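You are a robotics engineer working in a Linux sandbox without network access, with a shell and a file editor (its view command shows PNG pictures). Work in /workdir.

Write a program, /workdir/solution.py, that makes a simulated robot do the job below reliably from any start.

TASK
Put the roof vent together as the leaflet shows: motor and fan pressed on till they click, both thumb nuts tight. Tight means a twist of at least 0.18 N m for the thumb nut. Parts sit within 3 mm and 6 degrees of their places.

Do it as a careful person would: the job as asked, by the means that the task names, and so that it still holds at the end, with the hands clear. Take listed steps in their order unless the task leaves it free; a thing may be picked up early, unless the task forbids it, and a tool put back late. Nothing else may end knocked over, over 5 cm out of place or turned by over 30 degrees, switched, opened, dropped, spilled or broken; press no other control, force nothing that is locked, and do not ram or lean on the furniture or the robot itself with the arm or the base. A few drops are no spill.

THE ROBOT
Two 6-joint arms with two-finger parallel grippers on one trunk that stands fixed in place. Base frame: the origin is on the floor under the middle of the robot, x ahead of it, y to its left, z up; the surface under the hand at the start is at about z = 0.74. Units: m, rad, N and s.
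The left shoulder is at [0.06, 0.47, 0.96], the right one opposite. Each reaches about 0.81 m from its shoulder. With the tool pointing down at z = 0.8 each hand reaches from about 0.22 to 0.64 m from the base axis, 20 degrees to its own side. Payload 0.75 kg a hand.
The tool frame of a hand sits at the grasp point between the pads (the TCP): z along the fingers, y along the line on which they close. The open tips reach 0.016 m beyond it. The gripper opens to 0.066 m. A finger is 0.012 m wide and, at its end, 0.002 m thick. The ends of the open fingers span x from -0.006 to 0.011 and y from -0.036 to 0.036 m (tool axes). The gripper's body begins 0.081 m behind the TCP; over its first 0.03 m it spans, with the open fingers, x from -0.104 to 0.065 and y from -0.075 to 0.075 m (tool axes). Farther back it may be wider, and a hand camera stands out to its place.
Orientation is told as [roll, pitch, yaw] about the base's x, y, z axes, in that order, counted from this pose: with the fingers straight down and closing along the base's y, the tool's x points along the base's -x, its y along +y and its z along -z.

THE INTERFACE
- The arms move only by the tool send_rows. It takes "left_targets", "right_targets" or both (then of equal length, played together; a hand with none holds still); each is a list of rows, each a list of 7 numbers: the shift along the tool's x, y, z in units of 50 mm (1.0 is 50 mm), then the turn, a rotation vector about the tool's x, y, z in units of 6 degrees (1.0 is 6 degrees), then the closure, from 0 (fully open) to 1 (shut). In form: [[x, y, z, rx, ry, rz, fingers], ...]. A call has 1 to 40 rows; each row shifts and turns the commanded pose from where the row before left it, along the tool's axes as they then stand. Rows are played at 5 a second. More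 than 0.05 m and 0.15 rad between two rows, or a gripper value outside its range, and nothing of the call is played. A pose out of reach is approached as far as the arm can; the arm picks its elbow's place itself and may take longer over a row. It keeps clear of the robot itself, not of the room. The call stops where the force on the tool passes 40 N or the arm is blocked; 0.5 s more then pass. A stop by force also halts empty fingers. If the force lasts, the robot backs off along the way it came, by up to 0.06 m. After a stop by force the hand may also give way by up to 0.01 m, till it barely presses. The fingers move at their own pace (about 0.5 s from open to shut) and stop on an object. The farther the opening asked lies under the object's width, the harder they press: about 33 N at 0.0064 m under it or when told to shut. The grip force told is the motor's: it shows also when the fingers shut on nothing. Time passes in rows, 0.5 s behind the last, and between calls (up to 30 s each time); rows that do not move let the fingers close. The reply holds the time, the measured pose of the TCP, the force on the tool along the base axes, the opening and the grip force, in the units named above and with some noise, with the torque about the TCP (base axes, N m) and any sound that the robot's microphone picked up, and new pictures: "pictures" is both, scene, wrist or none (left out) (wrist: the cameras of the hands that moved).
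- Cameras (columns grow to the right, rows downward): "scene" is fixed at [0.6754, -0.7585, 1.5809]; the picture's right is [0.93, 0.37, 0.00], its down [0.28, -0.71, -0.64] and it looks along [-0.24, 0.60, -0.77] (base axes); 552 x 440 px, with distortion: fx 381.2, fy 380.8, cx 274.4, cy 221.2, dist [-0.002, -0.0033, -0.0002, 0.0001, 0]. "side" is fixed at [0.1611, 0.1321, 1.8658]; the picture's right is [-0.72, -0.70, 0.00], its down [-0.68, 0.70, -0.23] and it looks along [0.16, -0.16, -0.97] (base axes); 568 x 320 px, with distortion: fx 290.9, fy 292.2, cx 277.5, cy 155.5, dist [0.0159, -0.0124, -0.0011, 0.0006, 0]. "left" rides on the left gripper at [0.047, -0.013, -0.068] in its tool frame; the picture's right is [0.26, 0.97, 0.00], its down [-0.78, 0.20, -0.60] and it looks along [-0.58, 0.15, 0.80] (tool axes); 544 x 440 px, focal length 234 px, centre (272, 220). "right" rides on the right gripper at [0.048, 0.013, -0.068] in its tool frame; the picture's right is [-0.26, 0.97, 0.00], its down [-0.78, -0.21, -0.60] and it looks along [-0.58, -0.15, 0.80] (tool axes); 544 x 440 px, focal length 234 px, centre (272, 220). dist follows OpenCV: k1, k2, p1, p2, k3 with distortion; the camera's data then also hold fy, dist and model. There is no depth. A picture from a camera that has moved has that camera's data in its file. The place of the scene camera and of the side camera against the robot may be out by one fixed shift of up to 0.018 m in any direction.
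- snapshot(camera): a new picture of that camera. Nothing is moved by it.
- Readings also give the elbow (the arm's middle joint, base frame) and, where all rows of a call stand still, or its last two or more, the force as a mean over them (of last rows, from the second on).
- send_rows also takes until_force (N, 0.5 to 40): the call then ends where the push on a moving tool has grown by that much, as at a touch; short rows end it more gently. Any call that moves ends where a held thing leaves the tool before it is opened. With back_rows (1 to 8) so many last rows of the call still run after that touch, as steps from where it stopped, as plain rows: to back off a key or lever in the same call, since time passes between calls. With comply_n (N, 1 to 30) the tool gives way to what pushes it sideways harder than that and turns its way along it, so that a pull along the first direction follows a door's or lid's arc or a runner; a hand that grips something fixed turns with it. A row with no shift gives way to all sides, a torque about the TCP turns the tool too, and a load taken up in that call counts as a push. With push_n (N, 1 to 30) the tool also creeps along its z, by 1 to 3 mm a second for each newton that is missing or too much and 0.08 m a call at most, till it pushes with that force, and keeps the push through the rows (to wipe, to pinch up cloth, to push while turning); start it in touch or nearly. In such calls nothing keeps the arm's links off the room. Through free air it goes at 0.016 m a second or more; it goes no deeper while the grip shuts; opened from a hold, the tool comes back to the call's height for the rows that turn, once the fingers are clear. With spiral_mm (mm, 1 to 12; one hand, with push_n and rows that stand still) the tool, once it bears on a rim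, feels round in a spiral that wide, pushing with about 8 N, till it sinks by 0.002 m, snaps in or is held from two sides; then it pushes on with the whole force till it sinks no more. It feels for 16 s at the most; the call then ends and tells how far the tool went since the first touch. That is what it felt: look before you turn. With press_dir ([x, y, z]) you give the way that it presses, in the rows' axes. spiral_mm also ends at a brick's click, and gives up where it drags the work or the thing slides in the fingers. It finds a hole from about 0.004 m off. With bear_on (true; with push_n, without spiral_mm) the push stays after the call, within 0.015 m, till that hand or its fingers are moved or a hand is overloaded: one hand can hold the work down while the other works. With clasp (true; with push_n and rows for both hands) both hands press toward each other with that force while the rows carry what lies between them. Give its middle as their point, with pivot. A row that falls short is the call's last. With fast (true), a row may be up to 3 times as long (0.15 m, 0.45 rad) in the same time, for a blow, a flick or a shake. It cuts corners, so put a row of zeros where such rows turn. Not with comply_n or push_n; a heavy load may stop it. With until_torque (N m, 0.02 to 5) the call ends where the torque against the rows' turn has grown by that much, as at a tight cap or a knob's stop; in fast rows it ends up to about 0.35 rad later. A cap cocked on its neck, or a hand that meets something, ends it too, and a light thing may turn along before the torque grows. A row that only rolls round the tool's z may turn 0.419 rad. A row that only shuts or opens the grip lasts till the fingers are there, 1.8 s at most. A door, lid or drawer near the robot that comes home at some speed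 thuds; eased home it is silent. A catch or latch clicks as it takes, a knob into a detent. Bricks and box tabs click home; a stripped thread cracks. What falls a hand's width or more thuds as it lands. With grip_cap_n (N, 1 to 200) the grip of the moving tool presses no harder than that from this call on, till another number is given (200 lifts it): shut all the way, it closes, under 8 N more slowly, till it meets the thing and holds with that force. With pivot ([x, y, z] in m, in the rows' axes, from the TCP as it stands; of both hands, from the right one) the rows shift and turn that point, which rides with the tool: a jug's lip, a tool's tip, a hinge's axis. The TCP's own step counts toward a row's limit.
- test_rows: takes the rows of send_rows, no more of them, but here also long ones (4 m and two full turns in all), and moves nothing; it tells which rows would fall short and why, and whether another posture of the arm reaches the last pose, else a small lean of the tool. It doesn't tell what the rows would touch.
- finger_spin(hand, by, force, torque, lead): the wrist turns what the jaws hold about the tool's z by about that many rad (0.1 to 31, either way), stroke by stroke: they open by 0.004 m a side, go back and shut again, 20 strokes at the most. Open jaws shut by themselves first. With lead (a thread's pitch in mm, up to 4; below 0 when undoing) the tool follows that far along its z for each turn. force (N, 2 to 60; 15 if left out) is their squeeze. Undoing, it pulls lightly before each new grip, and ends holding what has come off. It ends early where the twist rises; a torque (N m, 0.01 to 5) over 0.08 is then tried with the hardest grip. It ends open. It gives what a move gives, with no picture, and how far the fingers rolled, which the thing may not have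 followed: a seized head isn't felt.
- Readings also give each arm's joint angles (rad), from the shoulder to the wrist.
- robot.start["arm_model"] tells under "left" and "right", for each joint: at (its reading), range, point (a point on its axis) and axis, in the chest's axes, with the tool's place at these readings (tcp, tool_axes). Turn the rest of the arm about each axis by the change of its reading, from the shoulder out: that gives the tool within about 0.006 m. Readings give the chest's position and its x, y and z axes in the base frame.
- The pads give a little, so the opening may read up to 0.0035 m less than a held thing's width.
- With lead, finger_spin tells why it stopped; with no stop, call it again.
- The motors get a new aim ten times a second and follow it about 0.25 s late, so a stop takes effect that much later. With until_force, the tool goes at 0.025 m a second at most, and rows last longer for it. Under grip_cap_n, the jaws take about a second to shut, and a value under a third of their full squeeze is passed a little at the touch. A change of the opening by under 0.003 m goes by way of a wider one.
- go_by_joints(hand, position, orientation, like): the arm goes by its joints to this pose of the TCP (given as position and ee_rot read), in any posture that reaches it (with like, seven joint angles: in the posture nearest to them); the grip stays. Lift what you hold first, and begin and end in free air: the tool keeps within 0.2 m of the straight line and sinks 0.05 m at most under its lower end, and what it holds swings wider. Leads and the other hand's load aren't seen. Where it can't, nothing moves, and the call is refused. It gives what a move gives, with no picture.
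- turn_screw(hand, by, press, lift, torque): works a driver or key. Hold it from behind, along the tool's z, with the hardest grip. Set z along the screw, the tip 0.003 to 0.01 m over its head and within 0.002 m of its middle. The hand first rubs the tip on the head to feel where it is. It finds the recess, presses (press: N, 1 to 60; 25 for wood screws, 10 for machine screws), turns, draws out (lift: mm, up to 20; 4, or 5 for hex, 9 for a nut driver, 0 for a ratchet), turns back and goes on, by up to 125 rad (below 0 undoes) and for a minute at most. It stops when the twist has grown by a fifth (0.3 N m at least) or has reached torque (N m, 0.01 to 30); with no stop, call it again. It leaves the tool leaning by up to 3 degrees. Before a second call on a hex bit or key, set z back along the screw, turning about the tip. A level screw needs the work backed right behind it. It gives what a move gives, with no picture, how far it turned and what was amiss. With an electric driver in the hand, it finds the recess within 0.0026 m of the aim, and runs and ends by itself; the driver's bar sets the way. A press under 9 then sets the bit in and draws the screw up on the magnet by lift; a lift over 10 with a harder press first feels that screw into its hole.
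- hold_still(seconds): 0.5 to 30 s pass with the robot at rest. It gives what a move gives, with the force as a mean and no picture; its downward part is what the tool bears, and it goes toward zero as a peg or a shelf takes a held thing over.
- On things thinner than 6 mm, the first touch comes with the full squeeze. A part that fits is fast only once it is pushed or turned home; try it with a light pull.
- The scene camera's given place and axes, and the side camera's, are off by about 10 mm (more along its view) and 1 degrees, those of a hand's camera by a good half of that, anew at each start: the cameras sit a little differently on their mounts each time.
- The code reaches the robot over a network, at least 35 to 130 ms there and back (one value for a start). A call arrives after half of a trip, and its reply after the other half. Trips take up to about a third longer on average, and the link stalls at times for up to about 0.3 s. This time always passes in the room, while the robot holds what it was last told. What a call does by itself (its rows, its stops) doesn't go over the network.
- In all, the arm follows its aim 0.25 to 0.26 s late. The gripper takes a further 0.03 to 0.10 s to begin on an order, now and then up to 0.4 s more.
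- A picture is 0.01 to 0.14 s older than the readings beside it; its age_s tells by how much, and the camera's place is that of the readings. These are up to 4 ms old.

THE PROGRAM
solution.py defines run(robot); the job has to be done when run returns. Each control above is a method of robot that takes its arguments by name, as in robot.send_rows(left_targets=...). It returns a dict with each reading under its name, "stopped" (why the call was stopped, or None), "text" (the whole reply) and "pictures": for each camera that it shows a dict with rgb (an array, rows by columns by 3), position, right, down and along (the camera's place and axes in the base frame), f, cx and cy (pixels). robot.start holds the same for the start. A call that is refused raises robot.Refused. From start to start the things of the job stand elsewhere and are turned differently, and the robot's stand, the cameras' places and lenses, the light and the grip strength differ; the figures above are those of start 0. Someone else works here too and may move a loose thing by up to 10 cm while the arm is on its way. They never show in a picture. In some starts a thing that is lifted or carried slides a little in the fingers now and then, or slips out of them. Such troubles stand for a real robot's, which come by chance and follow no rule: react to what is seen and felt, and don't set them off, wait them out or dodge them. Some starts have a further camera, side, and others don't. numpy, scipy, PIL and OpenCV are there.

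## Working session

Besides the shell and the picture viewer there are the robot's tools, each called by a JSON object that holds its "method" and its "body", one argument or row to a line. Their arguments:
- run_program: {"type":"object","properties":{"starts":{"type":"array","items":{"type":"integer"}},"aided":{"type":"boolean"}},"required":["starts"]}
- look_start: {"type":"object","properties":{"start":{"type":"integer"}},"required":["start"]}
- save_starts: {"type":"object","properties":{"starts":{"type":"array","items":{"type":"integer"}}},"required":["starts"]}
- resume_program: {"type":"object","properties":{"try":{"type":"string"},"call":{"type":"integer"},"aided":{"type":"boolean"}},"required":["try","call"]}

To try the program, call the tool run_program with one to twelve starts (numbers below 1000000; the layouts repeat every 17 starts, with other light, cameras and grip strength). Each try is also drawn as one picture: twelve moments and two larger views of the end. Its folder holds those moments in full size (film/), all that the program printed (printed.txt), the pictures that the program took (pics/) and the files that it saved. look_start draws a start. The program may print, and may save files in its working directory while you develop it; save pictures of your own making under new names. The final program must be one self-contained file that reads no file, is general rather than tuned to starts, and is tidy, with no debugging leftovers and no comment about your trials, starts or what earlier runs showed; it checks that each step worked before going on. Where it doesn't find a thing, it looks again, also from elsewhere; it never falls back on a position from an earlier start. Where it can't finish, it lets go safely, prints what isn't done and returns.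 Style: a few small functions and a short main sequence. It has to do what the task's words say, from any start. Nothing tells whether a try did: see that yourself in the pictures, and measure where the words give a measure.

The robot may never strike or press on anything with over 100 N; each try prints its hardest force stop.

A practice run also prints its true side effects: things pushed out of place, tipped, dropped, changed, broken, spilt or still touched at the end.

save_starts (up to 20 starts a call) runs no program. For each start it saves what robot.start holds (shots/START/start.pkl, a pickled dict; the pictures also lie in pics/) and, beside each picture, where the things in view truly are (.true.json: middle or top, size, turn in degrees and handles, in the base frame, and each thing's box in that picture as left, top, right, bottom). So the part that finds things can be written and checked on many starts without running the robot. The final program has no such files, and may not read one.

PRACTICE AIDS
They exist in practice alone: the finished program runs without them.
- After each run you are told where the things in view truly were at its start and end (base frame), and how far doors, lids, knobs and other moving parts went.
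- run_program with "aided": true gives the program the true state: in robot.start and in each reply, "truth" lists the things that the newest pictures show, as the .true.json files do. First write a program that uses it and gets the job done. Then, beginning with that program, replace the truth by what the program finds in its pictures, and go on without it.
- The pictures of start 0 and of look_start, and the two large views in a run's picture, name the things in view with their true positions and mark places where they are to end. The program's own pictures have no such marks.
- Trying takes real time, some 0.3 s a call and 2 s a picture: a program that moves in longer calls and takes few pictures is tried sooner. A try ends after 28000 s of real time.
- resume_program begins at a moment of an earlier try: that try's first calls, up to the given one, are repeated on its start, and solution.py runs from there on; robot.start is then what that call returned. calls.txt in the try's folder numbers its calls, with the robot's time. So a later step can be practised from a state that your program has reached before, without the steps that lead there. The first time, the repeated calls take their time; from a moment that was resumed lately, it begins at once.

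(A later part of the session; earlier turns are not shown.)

View /workdir/view/scenes_a.png

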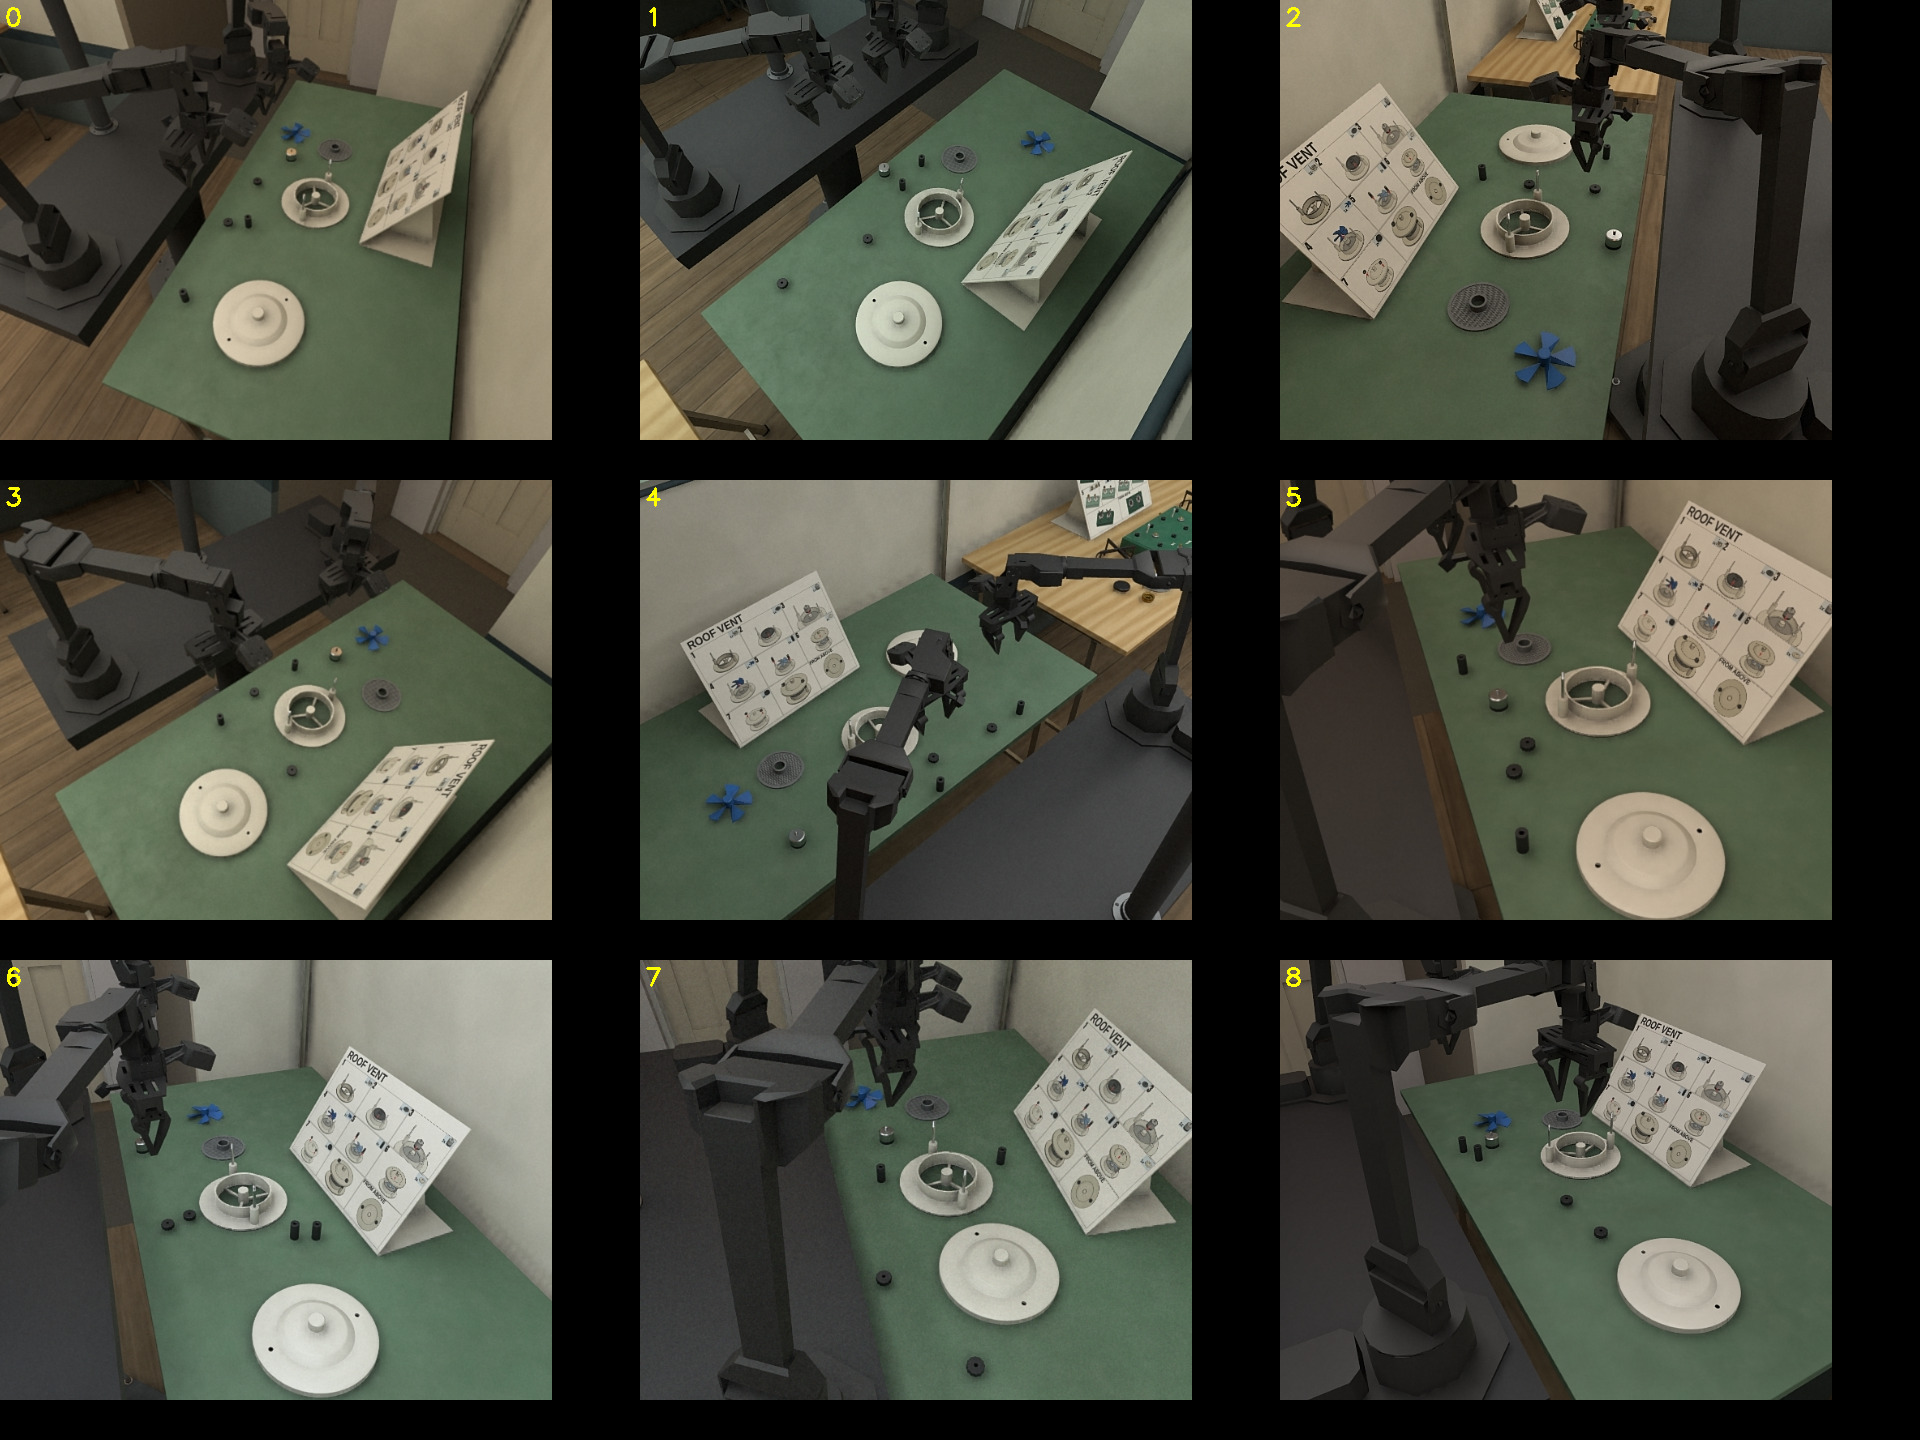

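View /workdir/view/scenes_b.png

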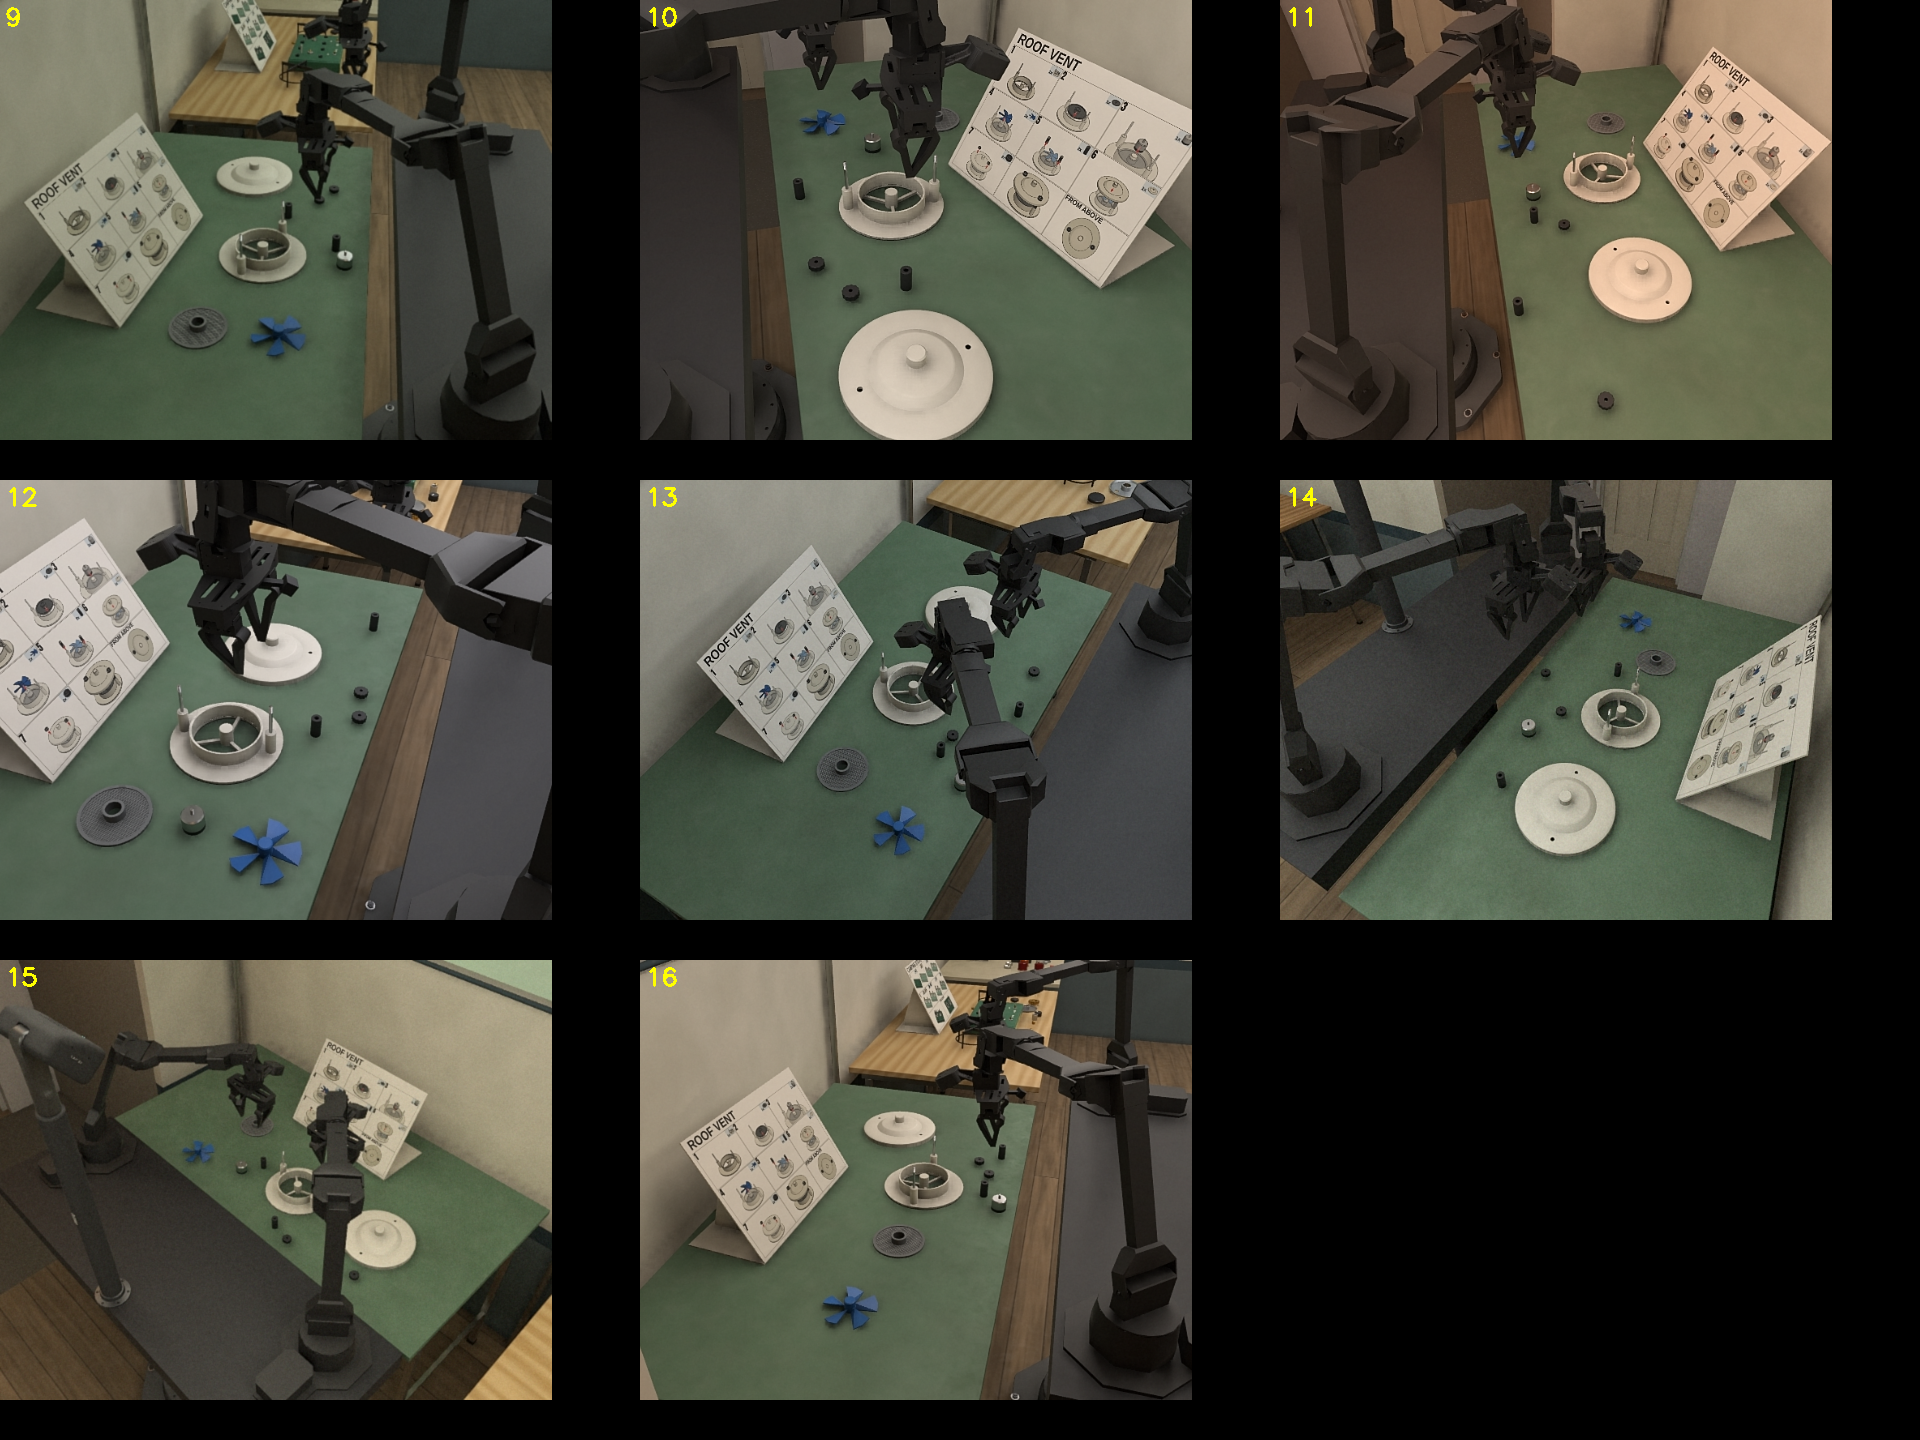

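```bash
cd /workdir; python3 -c "
import json, pickle
for s in range(17):
    d=pickle.load(open(f'shots/{s}/start.pkl','rb'))
    print(s, list(d['pictures']), d['left_position'], d['right_position'], d['chest position'], d['arm_model']['left']['point'][1], d['pictures']['left']['f'], d['pictures']['right']['f'], d['pictures']['left'].get('dist'))
    for c in ['scene','side','left','right']:
        try: t=json.load(open(f'shots/{s}/pics/000_{c}.true.json'))
        except Exception as e: continue
        for o in t['things']:
            if o['name'] not in ('vent base','fly screen','vent dome','spacer','fan motor','fan','thumb nut'): print('   ',c,o)
import cv2
im=cv2.imread('shots/10/pics/000_scene.png')[20:300,300:552]
cv2.imwrite('view/leaf.png',cv2.resize(im,None,fx=4,fy=4,interpolation=cv2.INTER_CUBIC))
"
```

```text
0 ['scene', 'right', 'left', 'side'] [0.345, 0.0739, 0.9952] [0.3479, -0.3176, 1.101] [0.0001, -0.0, 0.9599] [0.06, 0.47, 0.0] 233.9 233.9 None
1 ['scene', 'right', 'left', 'side'] [0.2839, 0.0555, 1.063] [0.3126, -0.1657, 1.0829] [-0.0, 0.0002, 0.9599] [0.06, 0.47, 0.0] 233.9 233.9 None
2 ['scene', 'right', 'left', 'side'] [0.3296, 0.1284, 0.9808] [0.3291, -0.127, 1.0538] [-0.0, -0.0, 0.96] [0.06, 0.47, 0.0] 233.9 233.9 None
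3 ['scene', 'right', 'left', 'side'] [0.333, 0.1175, 0.9962] [0.3789, -0.2543, 1.0635] [0.0003, 0.0001, 0.9599] [0.06, 0.47, 0.0] 233.9 233.9 None
4 ['scene', 'right', 'left', 'side'] [0.2771, 0.0865, 1.0515] [0.3505, -0.2276, 1.0283] [-0.0, -0.0002, 0.9601] [0.06, 0.47, 0.0] 233.9 233.9 None
5 ['scene', 'right', 'left', 'side'] [0.2792, 0.0763, 1.0654] [0.3101, -0.1693, 1.0606] [-0.0004, -0.0, 0.9599] [0.06, 0.47, 0.0] 233.9 233.9 None
6 ['scene', 'right', 'left', 'side'] [0.3098, 0.171, 1.0821] [0.2843, -0.0467, 1.0377] [-0.0, 0.0, 0.9601] [0.06, 0.47, 0.0] 233.9 233.9 None
7 ['scene', 'right', 'left', 'side'] [0.3364, 0.1069, 1.0238] [0.2712, -0.1003, 1.0631] [-0.0, 0.0001, 0.96] [0.06, 0.47, 0.0] 233.9 233.9 None
8 ['scene', 'right', 'left', 'side'] [0.2784, 0.0791, 1.0486] [0.3842, -0.2771, 1.0418] [0.0001, 0.0001, 0.9601] [0.06, 0.47, 0.0] 233.9 233.9 None
9 ['scene', 'right', 'left', 'side'] [0.3433, 0.0808, 0.9953] [0.2967, -0.1926, 1.096] [0.0001, -0.0, 0.96] [0.06, 0.47, 0.0] 233.9 233.9 None
10 ['scene', 'right', 'left', 'side'] [0.34, 0.0948, 0.9741] [0.4137, -0.257, 1.017] [-0.0, -0.0002, 0.96] [0.06, 0.47, 0.0] 233.9 233.9 None
    scene {'name': 'leaflet', 'centre': [0.746, -0.08, 0.873], 'size': [0.42, 0.193, 0.265], 'yaw': -71.0, 'tilt': 0, 'foot_top_z': [0.74, 1.005], 'box': [308, 27, 553, 289]}
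    side {'name': 'leaflet', 'centre': [0.746, -0.08, 0.873], 'size': [0.42, 0.193, 0.265], 'yaw': -71.0, 'tilt': 0, 'foot_top_z': [0.74, 1.005], 'box': [268, -11, 446, 78]}
    left {'name': 'leaflet', 'centre': [0.746, -0.08, 0.873], 'size': [0.42, 0.193, 0.265], 'yaw': -71.0, 'tilt': 0, 'foot_top_z': [0.74, 1.005], 'box': [0, 247, 242, 440]}
    right {'name': 'leaflet', 'centre': [0.746, -0.08, 0.873], 'size': [0.42, 0.193, 0.265], 'yaw': -71.0, 'tilt': 0, 'foot_top_z': [0.74, 1.005], 'box': [299, 133, 544, 435]}
11 ['scene', 'right', 'left', 'side'] [0.3345, 0.1137, 0.9819] [0.3351, -0.1077, 1.0268] [-0.0001, -0.0002, 0.96] [0.06, 0.47, 0.0] 233.9 233.9 None
12 ['scene', 'right', 'left', 'side'] [0.4181, 0.3045, 1.054] [0.3292, -0.1274, 0.9922] [0.0001, -0.0001, 0.9601] [0.06, 0.47, 0.0] 233.9 233.9 None
13 ['scene', 'right', 'left', 'side'] [0.3378, 0.1047, 1.0127] [0.3314, -0.1215, 1.0134] [0.0001, 0.0001, 0.96] [0.06, 0.47, 0.0] 233.9 233.9 None
14 ['scene', 'right', 'left', 'side'] [0.3305, 0.1245, 0.996] [0.2765, -0.0836, 1.0504] [-0.0001, -0.0001, 0.96] [0.06, 0.47, 0.0] 233.9 233.9 None
15 ['scene', 'right', 'left', 'side'] [0.3436, 0.0838, 1.0398] [0.3651, -0.2018, 1.0338] [0.0, -0.0002, 0.9601] [0.06, 0.47, 0.0] 233.9 233.9 None
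16 ['scene', 'right', 'left', 'side'] [0.3377, 0.1028, 0.9933] [0.3866, -0.2383, 0.9938] [-0.0002, -0.0, 0.9601] [0.06, 0.47, 0.0] 233.9 233.9 None
```

View /workdir/view/leaf.png

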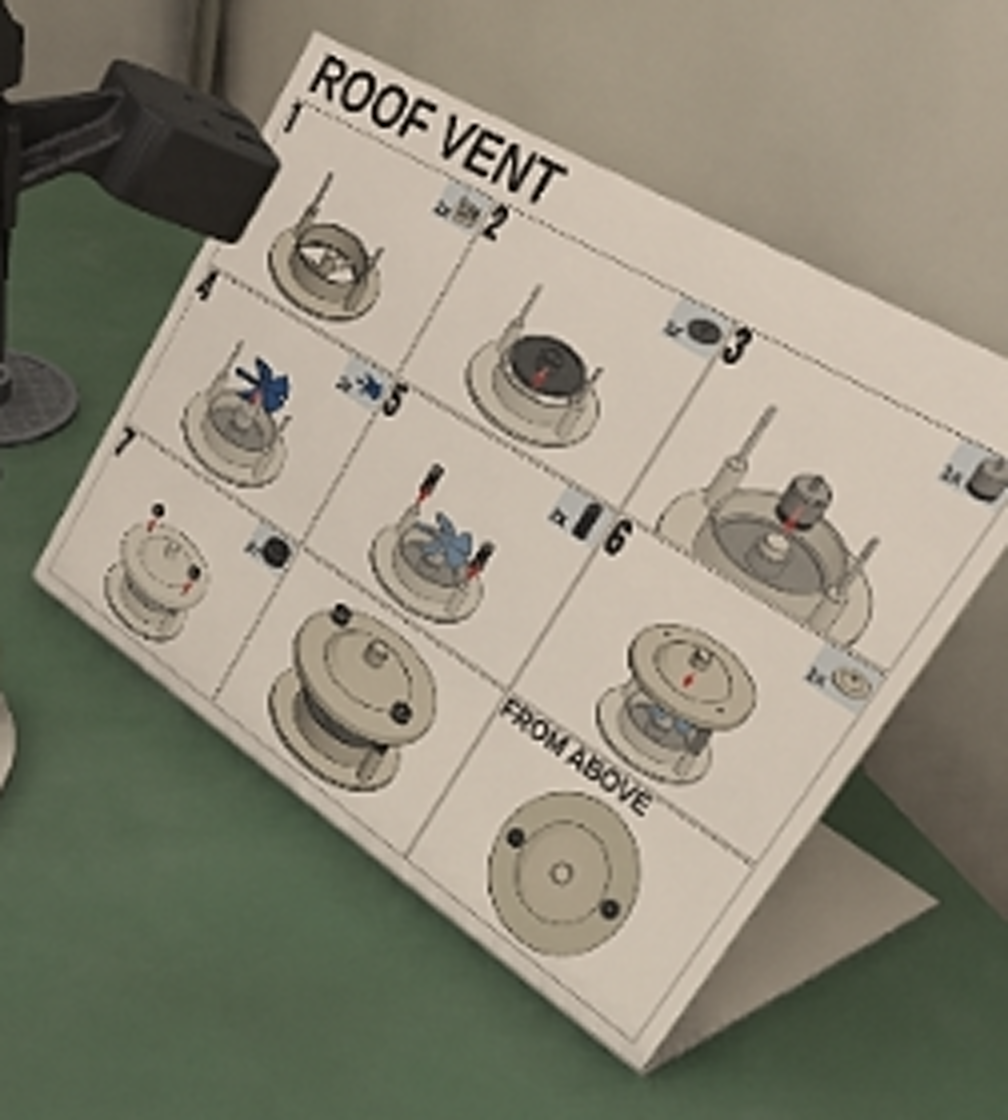

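```bash
cd /workdir; mkdir -p dev; cat > dev/lib0.py <<'EOF'
import numpy as np, pickle
from scipy.spatial.transform import Rotation as Rot
R0 = np.diag([-1., 1., -1.])
def rot_of(e): return Rot.from_euler('xyz', e).as_matrix() @ R0
def down(yaw=0., pitch=0., roll=0.): return rot_of(np.radians([roll, pitch, yaw]))
LOG = []
class Arm:
    def __init__(s, robot, side):
        s.robot, s.side = robot, side
        s.read(robot.start)
        s.cp, s.cR, s.g = s.p.copy(), s.R.copy(), 0.
    def read(s, r):
        s.r = r
        s.p = np.array(r[s.side + '_position']); s.R = rot_of(r[s.side + '_ee_rot'])
        s.f = np.array(r[s.side + '_force']); s.w = r[s.side + '_grip_width']
    def rows(s, p, R, g=None, step=0.03, turn=0.12, still=0):
        g = s.g if g is None else g
        rv = Rot.from_matrix(s.cR.T @ R).as_rotvec()
        n = int(max(1, np.ceil(np.linalg.norm(p - s.cp) / step), np.ceil(np.linalg.norm(rv) / turn)))
        out = []; Rk = s.cR
        for k in range(n):
            out.append([*(Rk.T @ (p - s.cp) / n / 0.05), *(rv / n / np.radians(6)), g])
            Rk = Rk @ Rot.from_rotvec(rv / n).as_matrix()
        out += [[0, 0, 0, 0, 0, 0, g]] * still
        return [[float(x) for x in r] for r in out]
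    def go(s, p, R=None, g=None, step=0.03, still=0, **kw):
        p = np.array(p, float); R = s.cR if R is None else R
        rows = s.rows(p, R, g, step, still=still)
        for i in range(0, len(rows), 40):
            r = s.robot.send_rows(**{s.side + '_targets': rows[i:i + 40]}, **kw)
        s.cp, s.cR = p, R
        if g is not None: s.g = g
        s.read(r)
        print(s.side, 'cmd', p.round(4), 'got', s.p.round(4), 'err mm', ((s.p - p) * 1e3).round(1), 'rot deg', np.degrees(Rot.from_matrix(s.R @ R.T).as_rotvec()).round(2), 'F', s.f, 'w', s.w, r['stopped'])
        LOG.append(dict(side=s.side, cp=p, cR=R, r=r))
        return r
def dump(name='log.pkl'): pickle.dump(LOG, open(name, 'wb'))
EOF
cat > dev/e1.py <<'EOF'
def run(robot):
    L, Rr = Arm(robot, 'left'), Arm(robot, 'right')
    LOG.append(dict(side=None, r=robot.start))
    r = Rr.go([0.30, -0.40, 1.05], down(0))
    print(r['text']); print([k for k in r])
    # leaflet
    L.go([0.52, -0.02, 1.02], down(-19, -15), pictures='wrist')
    L.go([0.58, 0.03, 0.97], down(-19, -15), pictures='wrist')
    L.go([0.58, -0.10, 0.97], down(-19, -15), pictures='wrist')
    # base
    L.go([0.44, -0.016, 0.97], down(0), pictures='wrist')
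    L.go([0.44, -0.016, 0.90], down(0), pictures='wrist')
    L.go([0.44, -0.016, 0.90], down(-60), pictures='wrist')
    L.go([0.44, -0.016, 0.83], down(-90), pictures='wrist')
    L.go([0.44, -0.016, 0.92], down(-90))
    L.go([0.446, 0.19, 0.90], down(-30))
    L.go([0.446, 0.19, 0.81], down(-30), pictures='wrist')
    L.go([0.446, 0.19, 0.87], down(-30))
    L.go([0.351, 0.319, 0.87], down(-30))
    L.go([0.351, 0.319, 0.80], down(-30), pictures='wrist')
    L.go([0.351, 0.319, 0.87], down(-30))
    L.go([0.617, 0.282, 0.87], down(-30))
    L.go([0.617, 0.282, 0.80], down(-30), pictures='wrist')
    L.go([0.5, 0.282, 0.95], down(-30))
    Rr.go([0.392, -0.39, 0.90], down(0), pictures='wrist')
    Rr.go([0.392, -0.39, 0.83], down(0), pictures='wrist')
    Rr.go([0.418, -0.228, 0.87], down(0))
    Rr.go([0.418, -0.228, 0.81], down(0), pictures='wrist')
    Rr.go([0.328, -0.228, 0.83], down(0))
    Rr.go([0.328, -0.228, 0.79], down(0), pictures='wrist')
    for i in range(4): Rr.go(Rr.cp + [0.001, 0, 0])
    for i in range(4): Rr.go(Rr.cp + [0.0, 0.001, 0])
    for i in range(4): Rr.go(Rr.cp + [0.0, 0.0, 0.001])
    for i in range(4): Rr.go(Rr.cp + [0.0, 0.0, 0.0])
    Rr.go([0.328, -0.228, 0.9], down(0), g=1, still=3, pictures='wrist')
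    r = Rr.go([0.328, -0.228, 0.9], down(0), g=0.5, still=3, pictures='wrist')
    print(r['text']); print(r.get('truth'))
    dump()
EOF
cat dev/lib0.py dev/e1.py > solution.py
```

```text
(no output)
```

{"method": "run_program", "body": {
  "starts": [10],
  "aided": true
}}

```text
start 10: the program ran to its end; ended at 54 s after 42 calls; force stops 0; side effects: none; picture: runs/002_start10/film.png
truly, at the start (base frame, m): vent base middle [0.442, -0.016, 0.794], turned 174.0 degrees; fly screen middle [0.617, 0.282, 0.749], turned -95.0 degrees; vent dome middle [0.392, -0.39, 0.765], turned 10.0 degrees; spacer middle [0.418, -0.228, 0.76], turned 50.0 degrees; spacer middle [0.275, 0.052, 0.76], turned 173.0 degrees; fan motor middle [0.446, 0.19, 0.76], turned 143.0 degrees; fan middle [0.351, 0.319, 0.753], turned -138.0 degrees; thumb nut middle [0.328, -0.228, 0.747], turned -179.0 degrees; thumb nut middle [0.283, -0.15, 0.747], turned -28.0 degrees; leaflet middle [0.746, -0.08, 0.873], turned -71.0 degrees
truly, at the end (base frame, m): vent base middle [0.442, -0.016, 0.794], turned 174.0 degrees; fly screen middle [0.617, 0.282, 0.749], turned -95.0 degrees; vent dome middle [0.392, -0.39, 0.765], turned 10.0 degrees; spacer middle [0.418, -0.228, 0.76], turned 50.0 degrees; spacer middle [0.275, 0.052, 0.76], turned 173.0 degrees; fan motor middle [0.446, 0.19, 0.76], turned 143.0 degrees; fan middle [0.351, 0.319, 0.753], turned -138.0 degrees; thumb nut middle [0.328, -0.228, 0.747], turned -179.0 degrees; thumb nut middle [0.283, -0.15, 0.747], turned -28.0 degrees; leaflet middle [0.746, -0.08, 0.873], turned -71.0 degrees
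8  0.9  ] got [ 0.3269 -0.2307  0.8934] err mm [-1.1 -2.7 -6.6] rot deg [-0.69  0.8  -0.05] F [ 0.1  0.1 -2.2] w 0.0 None
right cmd [ 0.328 -0.228  0.9  ] got [ 0.3275 -0.2304  0.8943] err mm [-0.5 -2.4 -5.7] rot deg [-0.52  0.52 -0.11] F [ 0.9  0.8 -1.8] w 0.033 None
time_s: 53.7
left_position: [0.3549, 0.418, 0.9795]
left_ee_rot: [-0.044, 0.126, -0.379]
left_force: [1.8, 0.2, -0.3]
left_mean force: [1.46, -0.02, -0.28]
left_ft_torque: [0.04, 0.0, -0.05]
left_grip_width: 0.066
left_finger_force: 0.1
left_joint angles: [0.164, -0.07, 0.0, 1.932, 0.016, 1.412, -0.216]
left_elbow: [0.0978, 0.4641, 1.263]
right_position: [0.3275, -0.2304, 0.8943]
right_ee_rot: [-0.009, 0.009, -0.002]
right_force: [0.9, 0.8, -1.8]
right_mean force: [0.31, 0.67, -2.0]
right_ft_torque: [-0.01, 0.05, 0.0]
right_grip_width: 0.033
right_finger_force: 0.1
right_joint angles: [0.731, 0.152, 0.0, 1.957, 0.0, 1.047, 0.731]
right_elbow: [0.137, -0.4009, 1.2479]
right joints allow a turn about the tool's z of: [2.269, -3.665]
chest position: [-0.0, -0.0002, 0.96]
chest axes: [[1.0, 0.0, 0.0], [0.0, 1.0, 0.0], [0.0, 0.0, 1.0]]
[{'name': 'vent base', 'centre': [0.442, -0.016, 0.794], 'size': [0.198, 0.198, 0.109], 'yaw': 174.0, 'tilt': 0, 'foot_top_z': [0.74, 0.849]}, {'name': 'fly screen', 'centre': [0.617, 0.282, 0.749], 'size': [0.114, 0.114, 0.018], 'yaw': -95.0, 'tilt': 0, 'foot_top_z': [0.74, 0.758]}, {'name': 'vent dome', 'centre': [0.392, -0.39, 0.765], 'size': [0.21, 0.21, 0.05], 'yaw': 10.0, 'tilt': 0, 'foot_top_z': [0.74, 0.79]}, {'name': 'spacer', 'centre': [0.418, -0.228, 0.76], 'size': [0.018, 0.018, 0.04], 'yaw': 50.0, 'tilt': 0, 'foot_top_z': [0.74, 0.78]}, {'name': 'spacer', 'centre': [0.275, 0.052, 0.76], 'size': [0.018, 0.018, 0.04], 'yaw': 173.0, 'tilt': 0, 'foot_top_z': [0.74, 0.78]},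 {'name': 'fan motor', 'centre': [0.446, 0.19, 0.76], 'size': [0.036, 0.036, 0.041], 'yaw': 143.0, 'tilt': 0, 'foot_top_z': [0.74, 0.781]}, {'name': 'fan', 'centre': [0.351, 0.319, 0.753], 'size': [0.104, 0.106, 0.026], 'yaw': -138.0, 'tilt': 0, 'foot_top_z': [0.74, 0.766]}, {'name': 'thumb nut', 'centre': [0.328, -0.228, 0.747], 'size': [0.027, 0.027, 0.015], 'yaw': -179.0, 'tilt': 0, 'foot_top_z': [0.74, 0.755]}, {'name': 'thumb nut', 'centre': [0.283, -0.15, 0.747], 'size': [0.027, 0.027, 0.015], 'yaw': -28.0, 'tilt': 0, 'foot_top_z': [0.74, 0.755]}, {'name': 'leaflet', 'centre': [0.746, -0.08, 0.873], 'size': [0.42, 0.193, 0.265], 'yaw': -71.0, 'tilt': 0, 'foot_top_z': [0.74, 1.005]}]
```

```bash
cd /workdir; ls runs/002_start10 runs/002_start10/pics | head -80; grep -E "^(left|right) cmd" runs/002_start10/printed.txt; cat runs/002_start10/calls.txt | head -20
```

```text
runs/002_start10:
calls.txt
film
film.png
log.pkl
pics
printed.txt
solution.py

runs/002_start10/pics:
000_left.json
000_left.png
000_right.json
000_right.png
000_scene.json
000_scene.png
000_side.json
000_side.png
002_left.json
002_left.png
003_left.json
003_left.png
005_left.json
005_left.png
006_left.json
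006_left.png
007_left.json
007_left.png
008_left.json
008_left.png
010_left.json
010_left.png
014_left.json
014_left.png
017_left.json
017_left.png
021_left.json
021_left.png
024_right.json
024_right.png
025_right.json
025_right.png
027_right.json
027_right.png
030_right.json
030_right.png
049_right.json
049_right.png
051_right.json
051_right.png
right cmd [ 0.3  -0.4   1.05] got [ 0.3008 -0.3978  1.0516] err mm [0.8 2.2 1.6] rot deg [ 0.17 -0.17 -0.11] F [3.3 1.  1.8] w 0.066 None
left cmd [ 0.52 -0.02  1.02] got [0.4354 0.0315 0.9999] err mm [-84.6  51.5 -20.1] rot deg [1.73 7.3  8.64] F [-3.1  2.7 -0.1] w 0.066 None
left cmd [0.58 0.03 0.97] got [0.4824 0.0916 0.9324] err mm [-97.6  61.6 -37.6] rot deg [2.47 7.94 8.98] F [ 6.2 -6.6  0.9] w 0.066 None
left cmd [ 0.58 -0.1   0.97] got [0.4889 0.0516 0.9424] err mm [-91.1 151.6 -27.6] rot deg [1.72 7.42 8.46] F [-2.9  2.6  0.2] w 0.066 None
left cmd [ 0.44  -0.016  0.97 ] got [0.3415 0.1127 0.9564] err mm [-98.5 128.7 -13.6] rot deg [2.03 7.4  8.42] F [ 3.3 -3.4  0.4] w 0.066 None
left cmd [ 0.44  -0.016  0.9  ] got [0.3346 0.1142 0.8998] err mm [-105.4  130.2   -0.2] rot deg [1.19 6.65 9.  ] F [-1.  -0.9  1.3] w 0.066 None
left cmd [ 0.44  -0.016  0.9  ] got [0.3321 0.115  0.8957] err mm [-107.9  131.    -4.3] rot deg [1.24 6.9  9.1 ] F [-0.3 -0.5  1.2] w 0.066 None
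left cmd [ 0.44  -0.016  0.83 ] got [0.3253 0.1155 0.8296] err mm [-114.7  131.5   -0.4] rot deg [0.96 6.69 9.29] F [0.1 0.1 2.1] w 0.066 None
left cmd [ 0.44  -0.016  0.92 ] got [0.3288 0.1159 0.9027] err mm [-111.2  131.9  -17.3] rot deg [2.59 8.   8.32] F [-0.3  0.1 -2.6] w 0.066 None
left cmd [0.446 0.19  0.9  ] got [0.306  0.3162 0.9003] err mm [-140.   126.2    0.3] rot deg [1.02 7.54 7.85] F [ 3.6 -1.8 -2.3] w 0.066 None
left cmd [0.446 0.19  0.81 ] got [0.2989 0.3189 0.8161] err mm [-147.1  128.9    6.1] rot deg [0.72 6.53 8.85] F [1.3 1.5 1.4] w 0.066 None
left cmd [0.446 0.19  0.87 ] got [0.298  0.3188 0.8656] err mm [-148.   128.8   -4.4] rot deg [1.41 7.86 8.13] F [ 0.2 -0.2 -1.4] w 0.066 None
left cmd [0.351 0.319 0.87 ] got [0.191  0.4291 0.8851] err mm [-160.   110.1   15.1] rot deg [0.58 6.73 8.52] F [ 1.4 -1.7 -0.2] w 0.066 None
left cmd [0.351 0.319 0.8  ] got [0.1869 0.4308 0.8537] err mm [-164.1  111.8   53.7] rot deg [0.64 6.37 8.79] F [ 1.1 -0.4  1.5] w 0.066 None
left cmd [0.351 0.319 0.87 ] got [0.1867 0.4318 0.9152] err mm [-164.3  112.8   45.2] rot deg [0.88 7.6  8.43] F [-0.5 -0.6 -1.5] w 0.066 None
left cmd [0.617 0.282 0.87 ] got [0.4555 0.4316 0.8846] err mm [-161.5  149.6   14.6] rot deg [0.68 7.57 8.44] F [-4.6 -0.2 -0.2] w 0.066 None
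left cmd [0.617 0.282 0.8  ] got [0.4534 0.4319 0.8202] err mm [-163.6  149.9   20.2] rot deg [0.62 6.83 8.64] F [ 0.6 -0.5  0.8] w 0.066 None
left cmd [0.5   0.282 0.95 ] got [0.3565 0.4186 0.9778] err mm [-143.5  136.6   27.8] rot deg [0.88 7.6  8.55] F [2.6 0.4 0.4] w 0.066 None
right cmd [ 0.392 -0.39   0.9  ] got [ 0.388  -0.3882  0.9023] err mm [-4.   1.8  2.3] rot deg [0.4 0.  0. ] F [-1.5 -0.7 -0.6] w 0.066 None
right cmd [ 0.392 -0.39   0.83 ] got [ 0.3948 -0.3867  0.8366] err mm [2.8 3.3 6.6] rot deg [ 0.57 -0.69 -0.11] F [1.2 0.1 1.2] w 0.066 None
right cmd [ 0.418 -0.228  0.87 ] got [ 0.4156 -0.2316  0.8721] err mm [-2.4 -3.6  2.1] rot deg [0.11 0.   0.17] F [-3.9 -2.   0.1] w 0.066 None
right cmd [ 0.418 -0.228  0.81 ] got [ 0.4212 -0.2282  0.8181] err mm [ 3.2 -0.2  8.1] rot deg [ 0.52 -0.63  0.  ] F [ 1.1 -0.4  1.3] w 0.066 None
right cmd [ 0.328 -0.228  0.83 ] got [ 0.3301 -0.2275  0.8286] err mm [ 2.1  0.5 -1.4] rot deg [-0.23  0.11  0.  ] F [ 2.5  3.2 -0.3] w 0.066 None
right cmd [ 0.328 -0.228  0.79 ] got [ 0.3328 -0.2252  0.7962] err mm [4.8 2.8 6.2] rot deg [ 0.52 -0.8   0.  ] F [ 0.8 -0.1  1.3] w 0.066 None
right cmd [ 0.329 -0.228  0.79 ] got [ 0.332  -0.2256  0.7948] err mm [3.  2.4 4.8] rot deg [ 0.52 -0.69  0.  ] F [-0.2 -0.9  1.2] w 0.066 None
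right cmd [ 0.33  -0.228  0.79 ] got [ 0.3319 -0.2257  0.7945] err mm [1.9 2.3 4.5] rot deg [ 0.4  -0.63  0.  ] F [-1.4  0.1  2.5] w 0.066 None
right cmd [ 0.331 -0.228  0.79 ] got [ 0.3318 -0.2258  0.7943] err mm [0.8 2.2 4.3] rot deg [ 0.4  -0.63  0.  ] F [-1.1 -0.3  1.6] w 0.066 None
right cmd [ 0.332 -0.228  0.79 ] got [ 0.3319 -0.2261  0.7941] err mm [-0.1  1.9  4.1] rot deg [ 0.34 -0.52 -0.06] F [-1.6 -1.1  0.6] w 0.066 None
right cmd [ 0.332 -0.227  0.79 ] got [ 0.3315 -0.2266  0.7928] err mm [-0.5  0.4  2.8] rot deg [ 0.23 -0.4  -0.06] F [-1.9 -1.3  0.3] w 0.066 None
right cmd [ 0.332 -0.226  0.79 ] got [ 0.331  -0.2268  0.7926] err mm [-1.  -0.8  2.6] rot deg [-0.   -0.17 -0.11] F [-2.1 -2.5  0.9] w 0.066 None
right cmd [ 0.332 -0.225  0.79 ] got [ 0.3311 -0.2267  0.7927] err mm [-0.9 -1.7  2.7] rot deg [-0.   -0.17 -0.11] F [-2.8 -2.5  0.8] w 0.066 None
right cmd [ 0.332 -0.224  0.79 ] got [ 0.3314 -0.2262  0.7926] err mm [-0.6 -2.2  2.6] rot deg [-0.   -0.17 -0.11] F [-2.2 -2.3  1.6] w 0.066 None
right cmd [ 0.332 -0.224  0.791] got [ 0.3316 -0.226   0.793 ] err mm [-0.4 -2.   2. ] rot deg [-0.   -0.17 -0.11] F [-3.  -2.9  0.3] w 0.066 None
right cmd [ 0.332 -0.224  0.792] got [ 0.3315 -0.2263  0.7931] err mm [-0.5 -2.3  1.1] rot deg [-0.11  0.   -0.11] F [-1.7 -2.8 -0.2] w 0.066 None
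right cmd [ 0.332 -0.224  0.793] got [ 0.3312 -0.2265  0.7932] err mm [-0.8 -2.5  0.2] rot deg [-0.17  0.11 -0.11] F [-1.7 -1.4 -0.2] w 0.066 None
right cmd [ 0.332 -0.224  0.794] got [ 0.3307 -0.2265  0.7934] err mm [-1.3 -2.5 -0.6] rot deg [-0.4   0.17 -0.11] F [-2.  -0.5 -0.8] w 0.066 None
right cmd [ 0.332 -0.224  0.794] got [ 0.3308 -0.2263  0.7935] err mm [-1.2 -2.3 -0.5] rot deg [-0.29  0.23 -0.06] F [-1.9 -2.6 -1.5] w 0.066 None
right cmd [ 0.332 -0.224  0.794] got [ 0.3309 -0.2262  0.7937] err mm [-1.1 -2.2 -0.3] rot deg [-0.29  0.23 -0.06] F [-1.4 -1.9 -1.5] w 0.066 None
right cmd [ 0.332 -0.224  0.794] got [ 0.3311 -0.226   0.7938] err mm [-0.9 -2.  -0.2] rot deg [-0.29  0.11 -0.06] F [-1.  -1.8 -1.1] w 0.066 None
right cmd [ 0.332 -0.224  0.794] got [ 0.3314 -0.2258  0.7938] err mm [-0.6 -1.8 -0.2] rot deg [-0.29  0.11 -0.06] F [-1.1 -0.8 -0.2] w 0.066 None
right cmd [ 0.328 -0.228  0.9  ] got [ 0.3269 -0.2307  0.8934] err mm [-1.1 -2.7 -6.6] rot deg [-0.69  0.8  -0.05] F [ 0.1  0.1 -2.2] w 0.0 None
right cmd [ 0.328 -0.228  0.9  ] got [ 0.3275 -0.2304  0.8943] err mm [-0.5 -2.4 -5.7] rot deg [-0.52  0.52 -0.11] F [ 0.9  0.8 -1.8] w 0.033 None
1 2.0 s send_rows
2 3.8 s send_rows
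3 5.2 s send_rows
4 6.2 s send_rows
5 8.1 s send_rows
6 9.3 s send_rows
7 11.9 s send_rows
8 13.4 s send_rows
9 14.9 s send_rows
10 17.3 s send_rows
11 18.5 s send_rows
12 19.5 s send_rows
13 21.3 s send_rows
14 22.3 s send_rows
15 23.5 s send_rows
16 25.9 s send_rows
17 27.1 s send_rows
18 29.1 s send_rows
19 30.8 s send_rows
20 32.0 s send_rows
```

View /workdir/runs/002_start10/film.png

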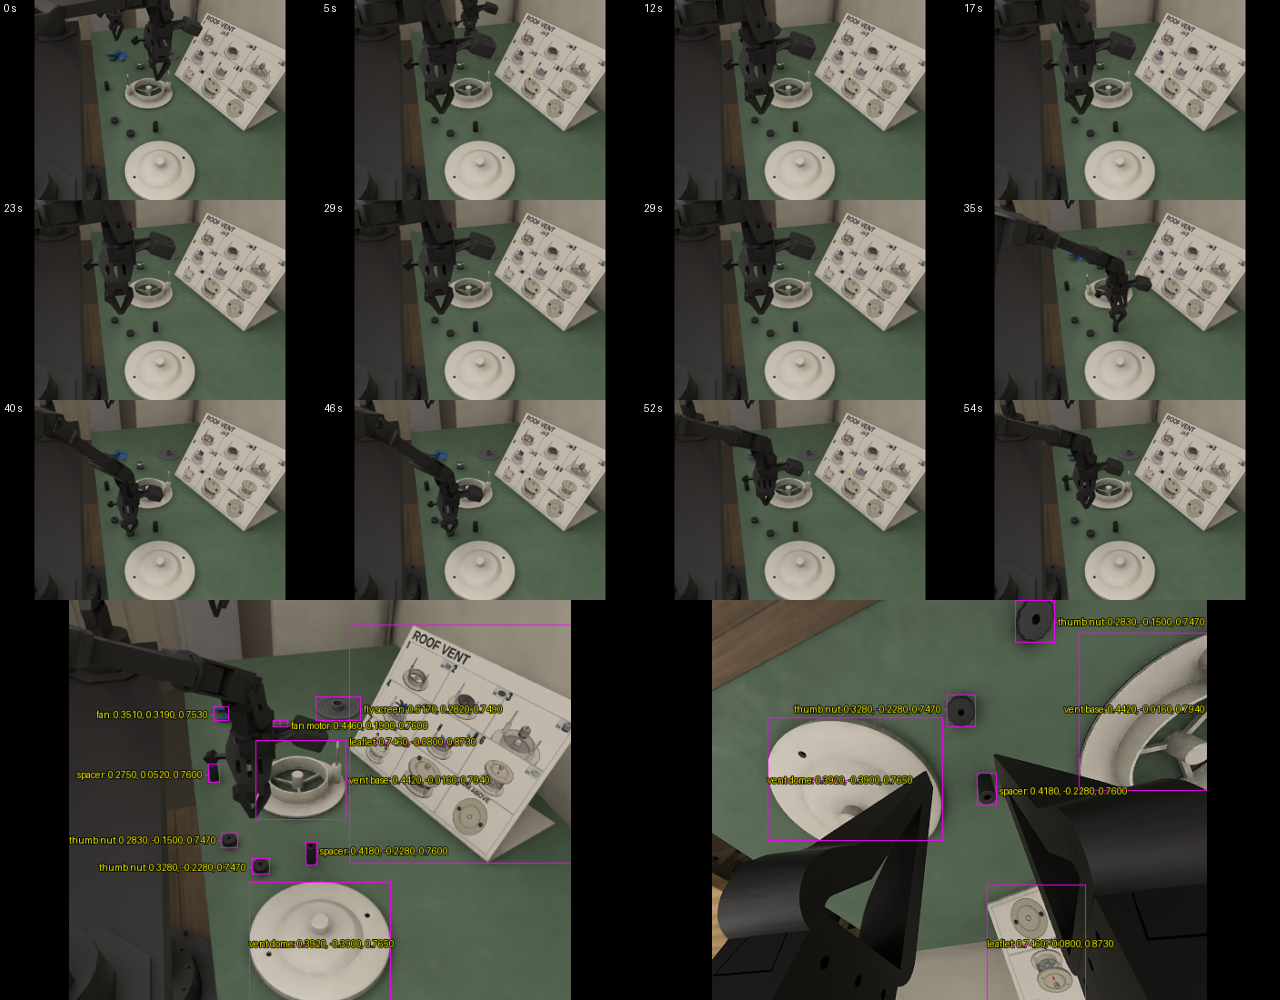

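```bash
cd /workdir; python3 -c "
import pickle
L=pickle.load(open('runs/002_start10/log.pkl','rb'))
import re
for i in [1,2,3,4,5,14]:
    t=L[i]['r']['text']; print(i, [l for l in t.split('\n') if not re.match(r'(left|right)_(pos|ee|force|ft|grip|finger|elbow)|chest|time',l)]); print([k for k in L[i]['r'] if not re.match(r'(left|right)_(pos|ee|force|ft|grip|finger|elbow)|chest|time',k)])
"; cat > dev/mont.py <<'EOF'
import sys, cv2, numpy as np
def mont(ims, out, cols=3, scale=1.0, labels=None):
    ims=[cv2.imread(i) if isinstance(i,str) else i for i in ims]
    if scale!=1: ims=[cv2.resize(i,None,fx=scale,fy=scale,interpolation=cv2.INTER_AREA if scale<1 else cv2.INTER_CUBIC) for i in ims]
    H=max(i.shape[0] for i in ims); W=max(i.shape[1] for i in ims)
    cs=[]
    for k,i in enumerate(ims):
        c=np.zeros((H,W,3),np.uint8); c[:i.shape[0],:i.shape[1]]=i
        if labels: cv2.putText(c,str(labels[k]),(4,16),0,0.5,(0,255,255),1)
        cs.append(c)
    while len(cs)%cols: cs.append(np.zeros((H,W,3),np.uint8))
    cv2.imwrite(out,np.vstack([np.hstack(cs[i:i+cols]) for i in range(0,len(cs),cols)]))
if __name__=='__main__':
    out,cols,scale=sys.argv[1],int(sys.argv[2]),float(sys.argv[3]); f=sys.argv[4:]
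    mont(f,out,cols,scale,[x.split('/')[-1][:-4] for x in f])
EOF
P=runs/002_start10/pics; python3 dev/mont.py view/m.png 3 1 $P/024_right.png $P/025_right.png $P/027_right.png $P/030_right.png $P/049_right.png $P/005_left.png
```

```text
1 ['left_joint angles: [0.929, 0.415, 0.0, 1.278, 0.003, 1.473, 0.923]', 'right_joint angles: [0.29, -0.358, 0.0, 1.963, 0.003, 1.532, 0.291]', "right joints allow a turn about the tool's z of: [2.618, -3.316]"]
['stopped', 'text', 'left_joint angles', 'right_joint angles', "right joints allow a turn about the tool's z of", 'truth', 'pictures']
2 ['left_joint angles: [0.892, 0.941, 0.0, 0.258, -0.086, 1.841, 0.684]', 'left hand out of reach, approached as far as the arm can: row 5 (row 5: the arm is stretched; short by 0.019 m and 0.035 rad)', 'right_joint angles: [0.29, -0.36, 0.0, 1.965, 0.003, 1.532, 0.29]', "left joints allow a turn about the tool's z of: [3.665, -2.269]"]
['stopped', 'text', 'left_joint angles', 'left hand out of reach, approached as far as the arm can', 'right_joint angles', "left joints allow a turn about the tool's z of", 'truth', 'pictures']
3 ['left_joint angles: [0.756, 0.75, 0.0, 0.846, -0.07, 1.45, 0.583]', 'right_joint angles: [0.29, -0.36, 0.0, 1.967, 0.003, 1.532, 0.29]', "left joints allow a turn about the tool's z of: [3.491, -2.443]"]
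['stopped', 'text', 'left_joint angles', 'right_joint angles', "left joints allow a turn about the tool's z of", 'truth', 'pictures']
4 ['left_joint angles: [0.798, 1.03, 0.0, 0.281, -0.072, 1.724, 0.597]', 'left hand out of reach, approached as far as the arm can: row 2 (row 2: the arm is stretched; short by 0.012 m and 0.0 rad)', 'right_joint angles: [0.29, -0.36, 0.0, 1.967, 0.003, 1.532, 0.29]', "left joints allow a turn about the tool's z of: [3.665, -2.443]"]
['stopped', 'text', 'left_joint angles', 'left hand out of reach, approached as far as the arm can', 'right_joint angles', "left joints allow a turn about the tool's z of", 'truth', 'pictures']
5 ['left_joint angles: [0.867, 0.433, 0.0, 1.316, 0.084, 1.497, 1.004]', 'right_joint angles: [0.288, -0.36, 0.0, 1.969, 0.003, 1.532, 0.29]', "left joints allow a turn about the tool's z of: [4.014, -1.92]"]
['stopped', 'text', 'left_joint angles', 'right_joint angles', "left joints allow a turn about the tool's z of", 'truth', 'pictures']
14 ['left_joint angles: [0.258, -0.401, 0.0, 2.735, 0.033, 0.918, -0.134]', "left hand out of reach, approached as far as the arm can: row 2 (row 2: the arm would meet the robot's body; short by 0.011 m and 0.0 rad)", 'right_joint angles: [0.288, -0.363, 0.0, 1.972, 0.003, 1.534, 0.29]', "left joints allow a turn about the tool's z of: [0.0, -0.349]"]
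['stopped', 'text', 'left_joint angles', 'left hand out of reach, approached as far as the arm can', 'right_joint angles', "left joints allow a turn about the tool's z of", 'truth', 'pictures']
```

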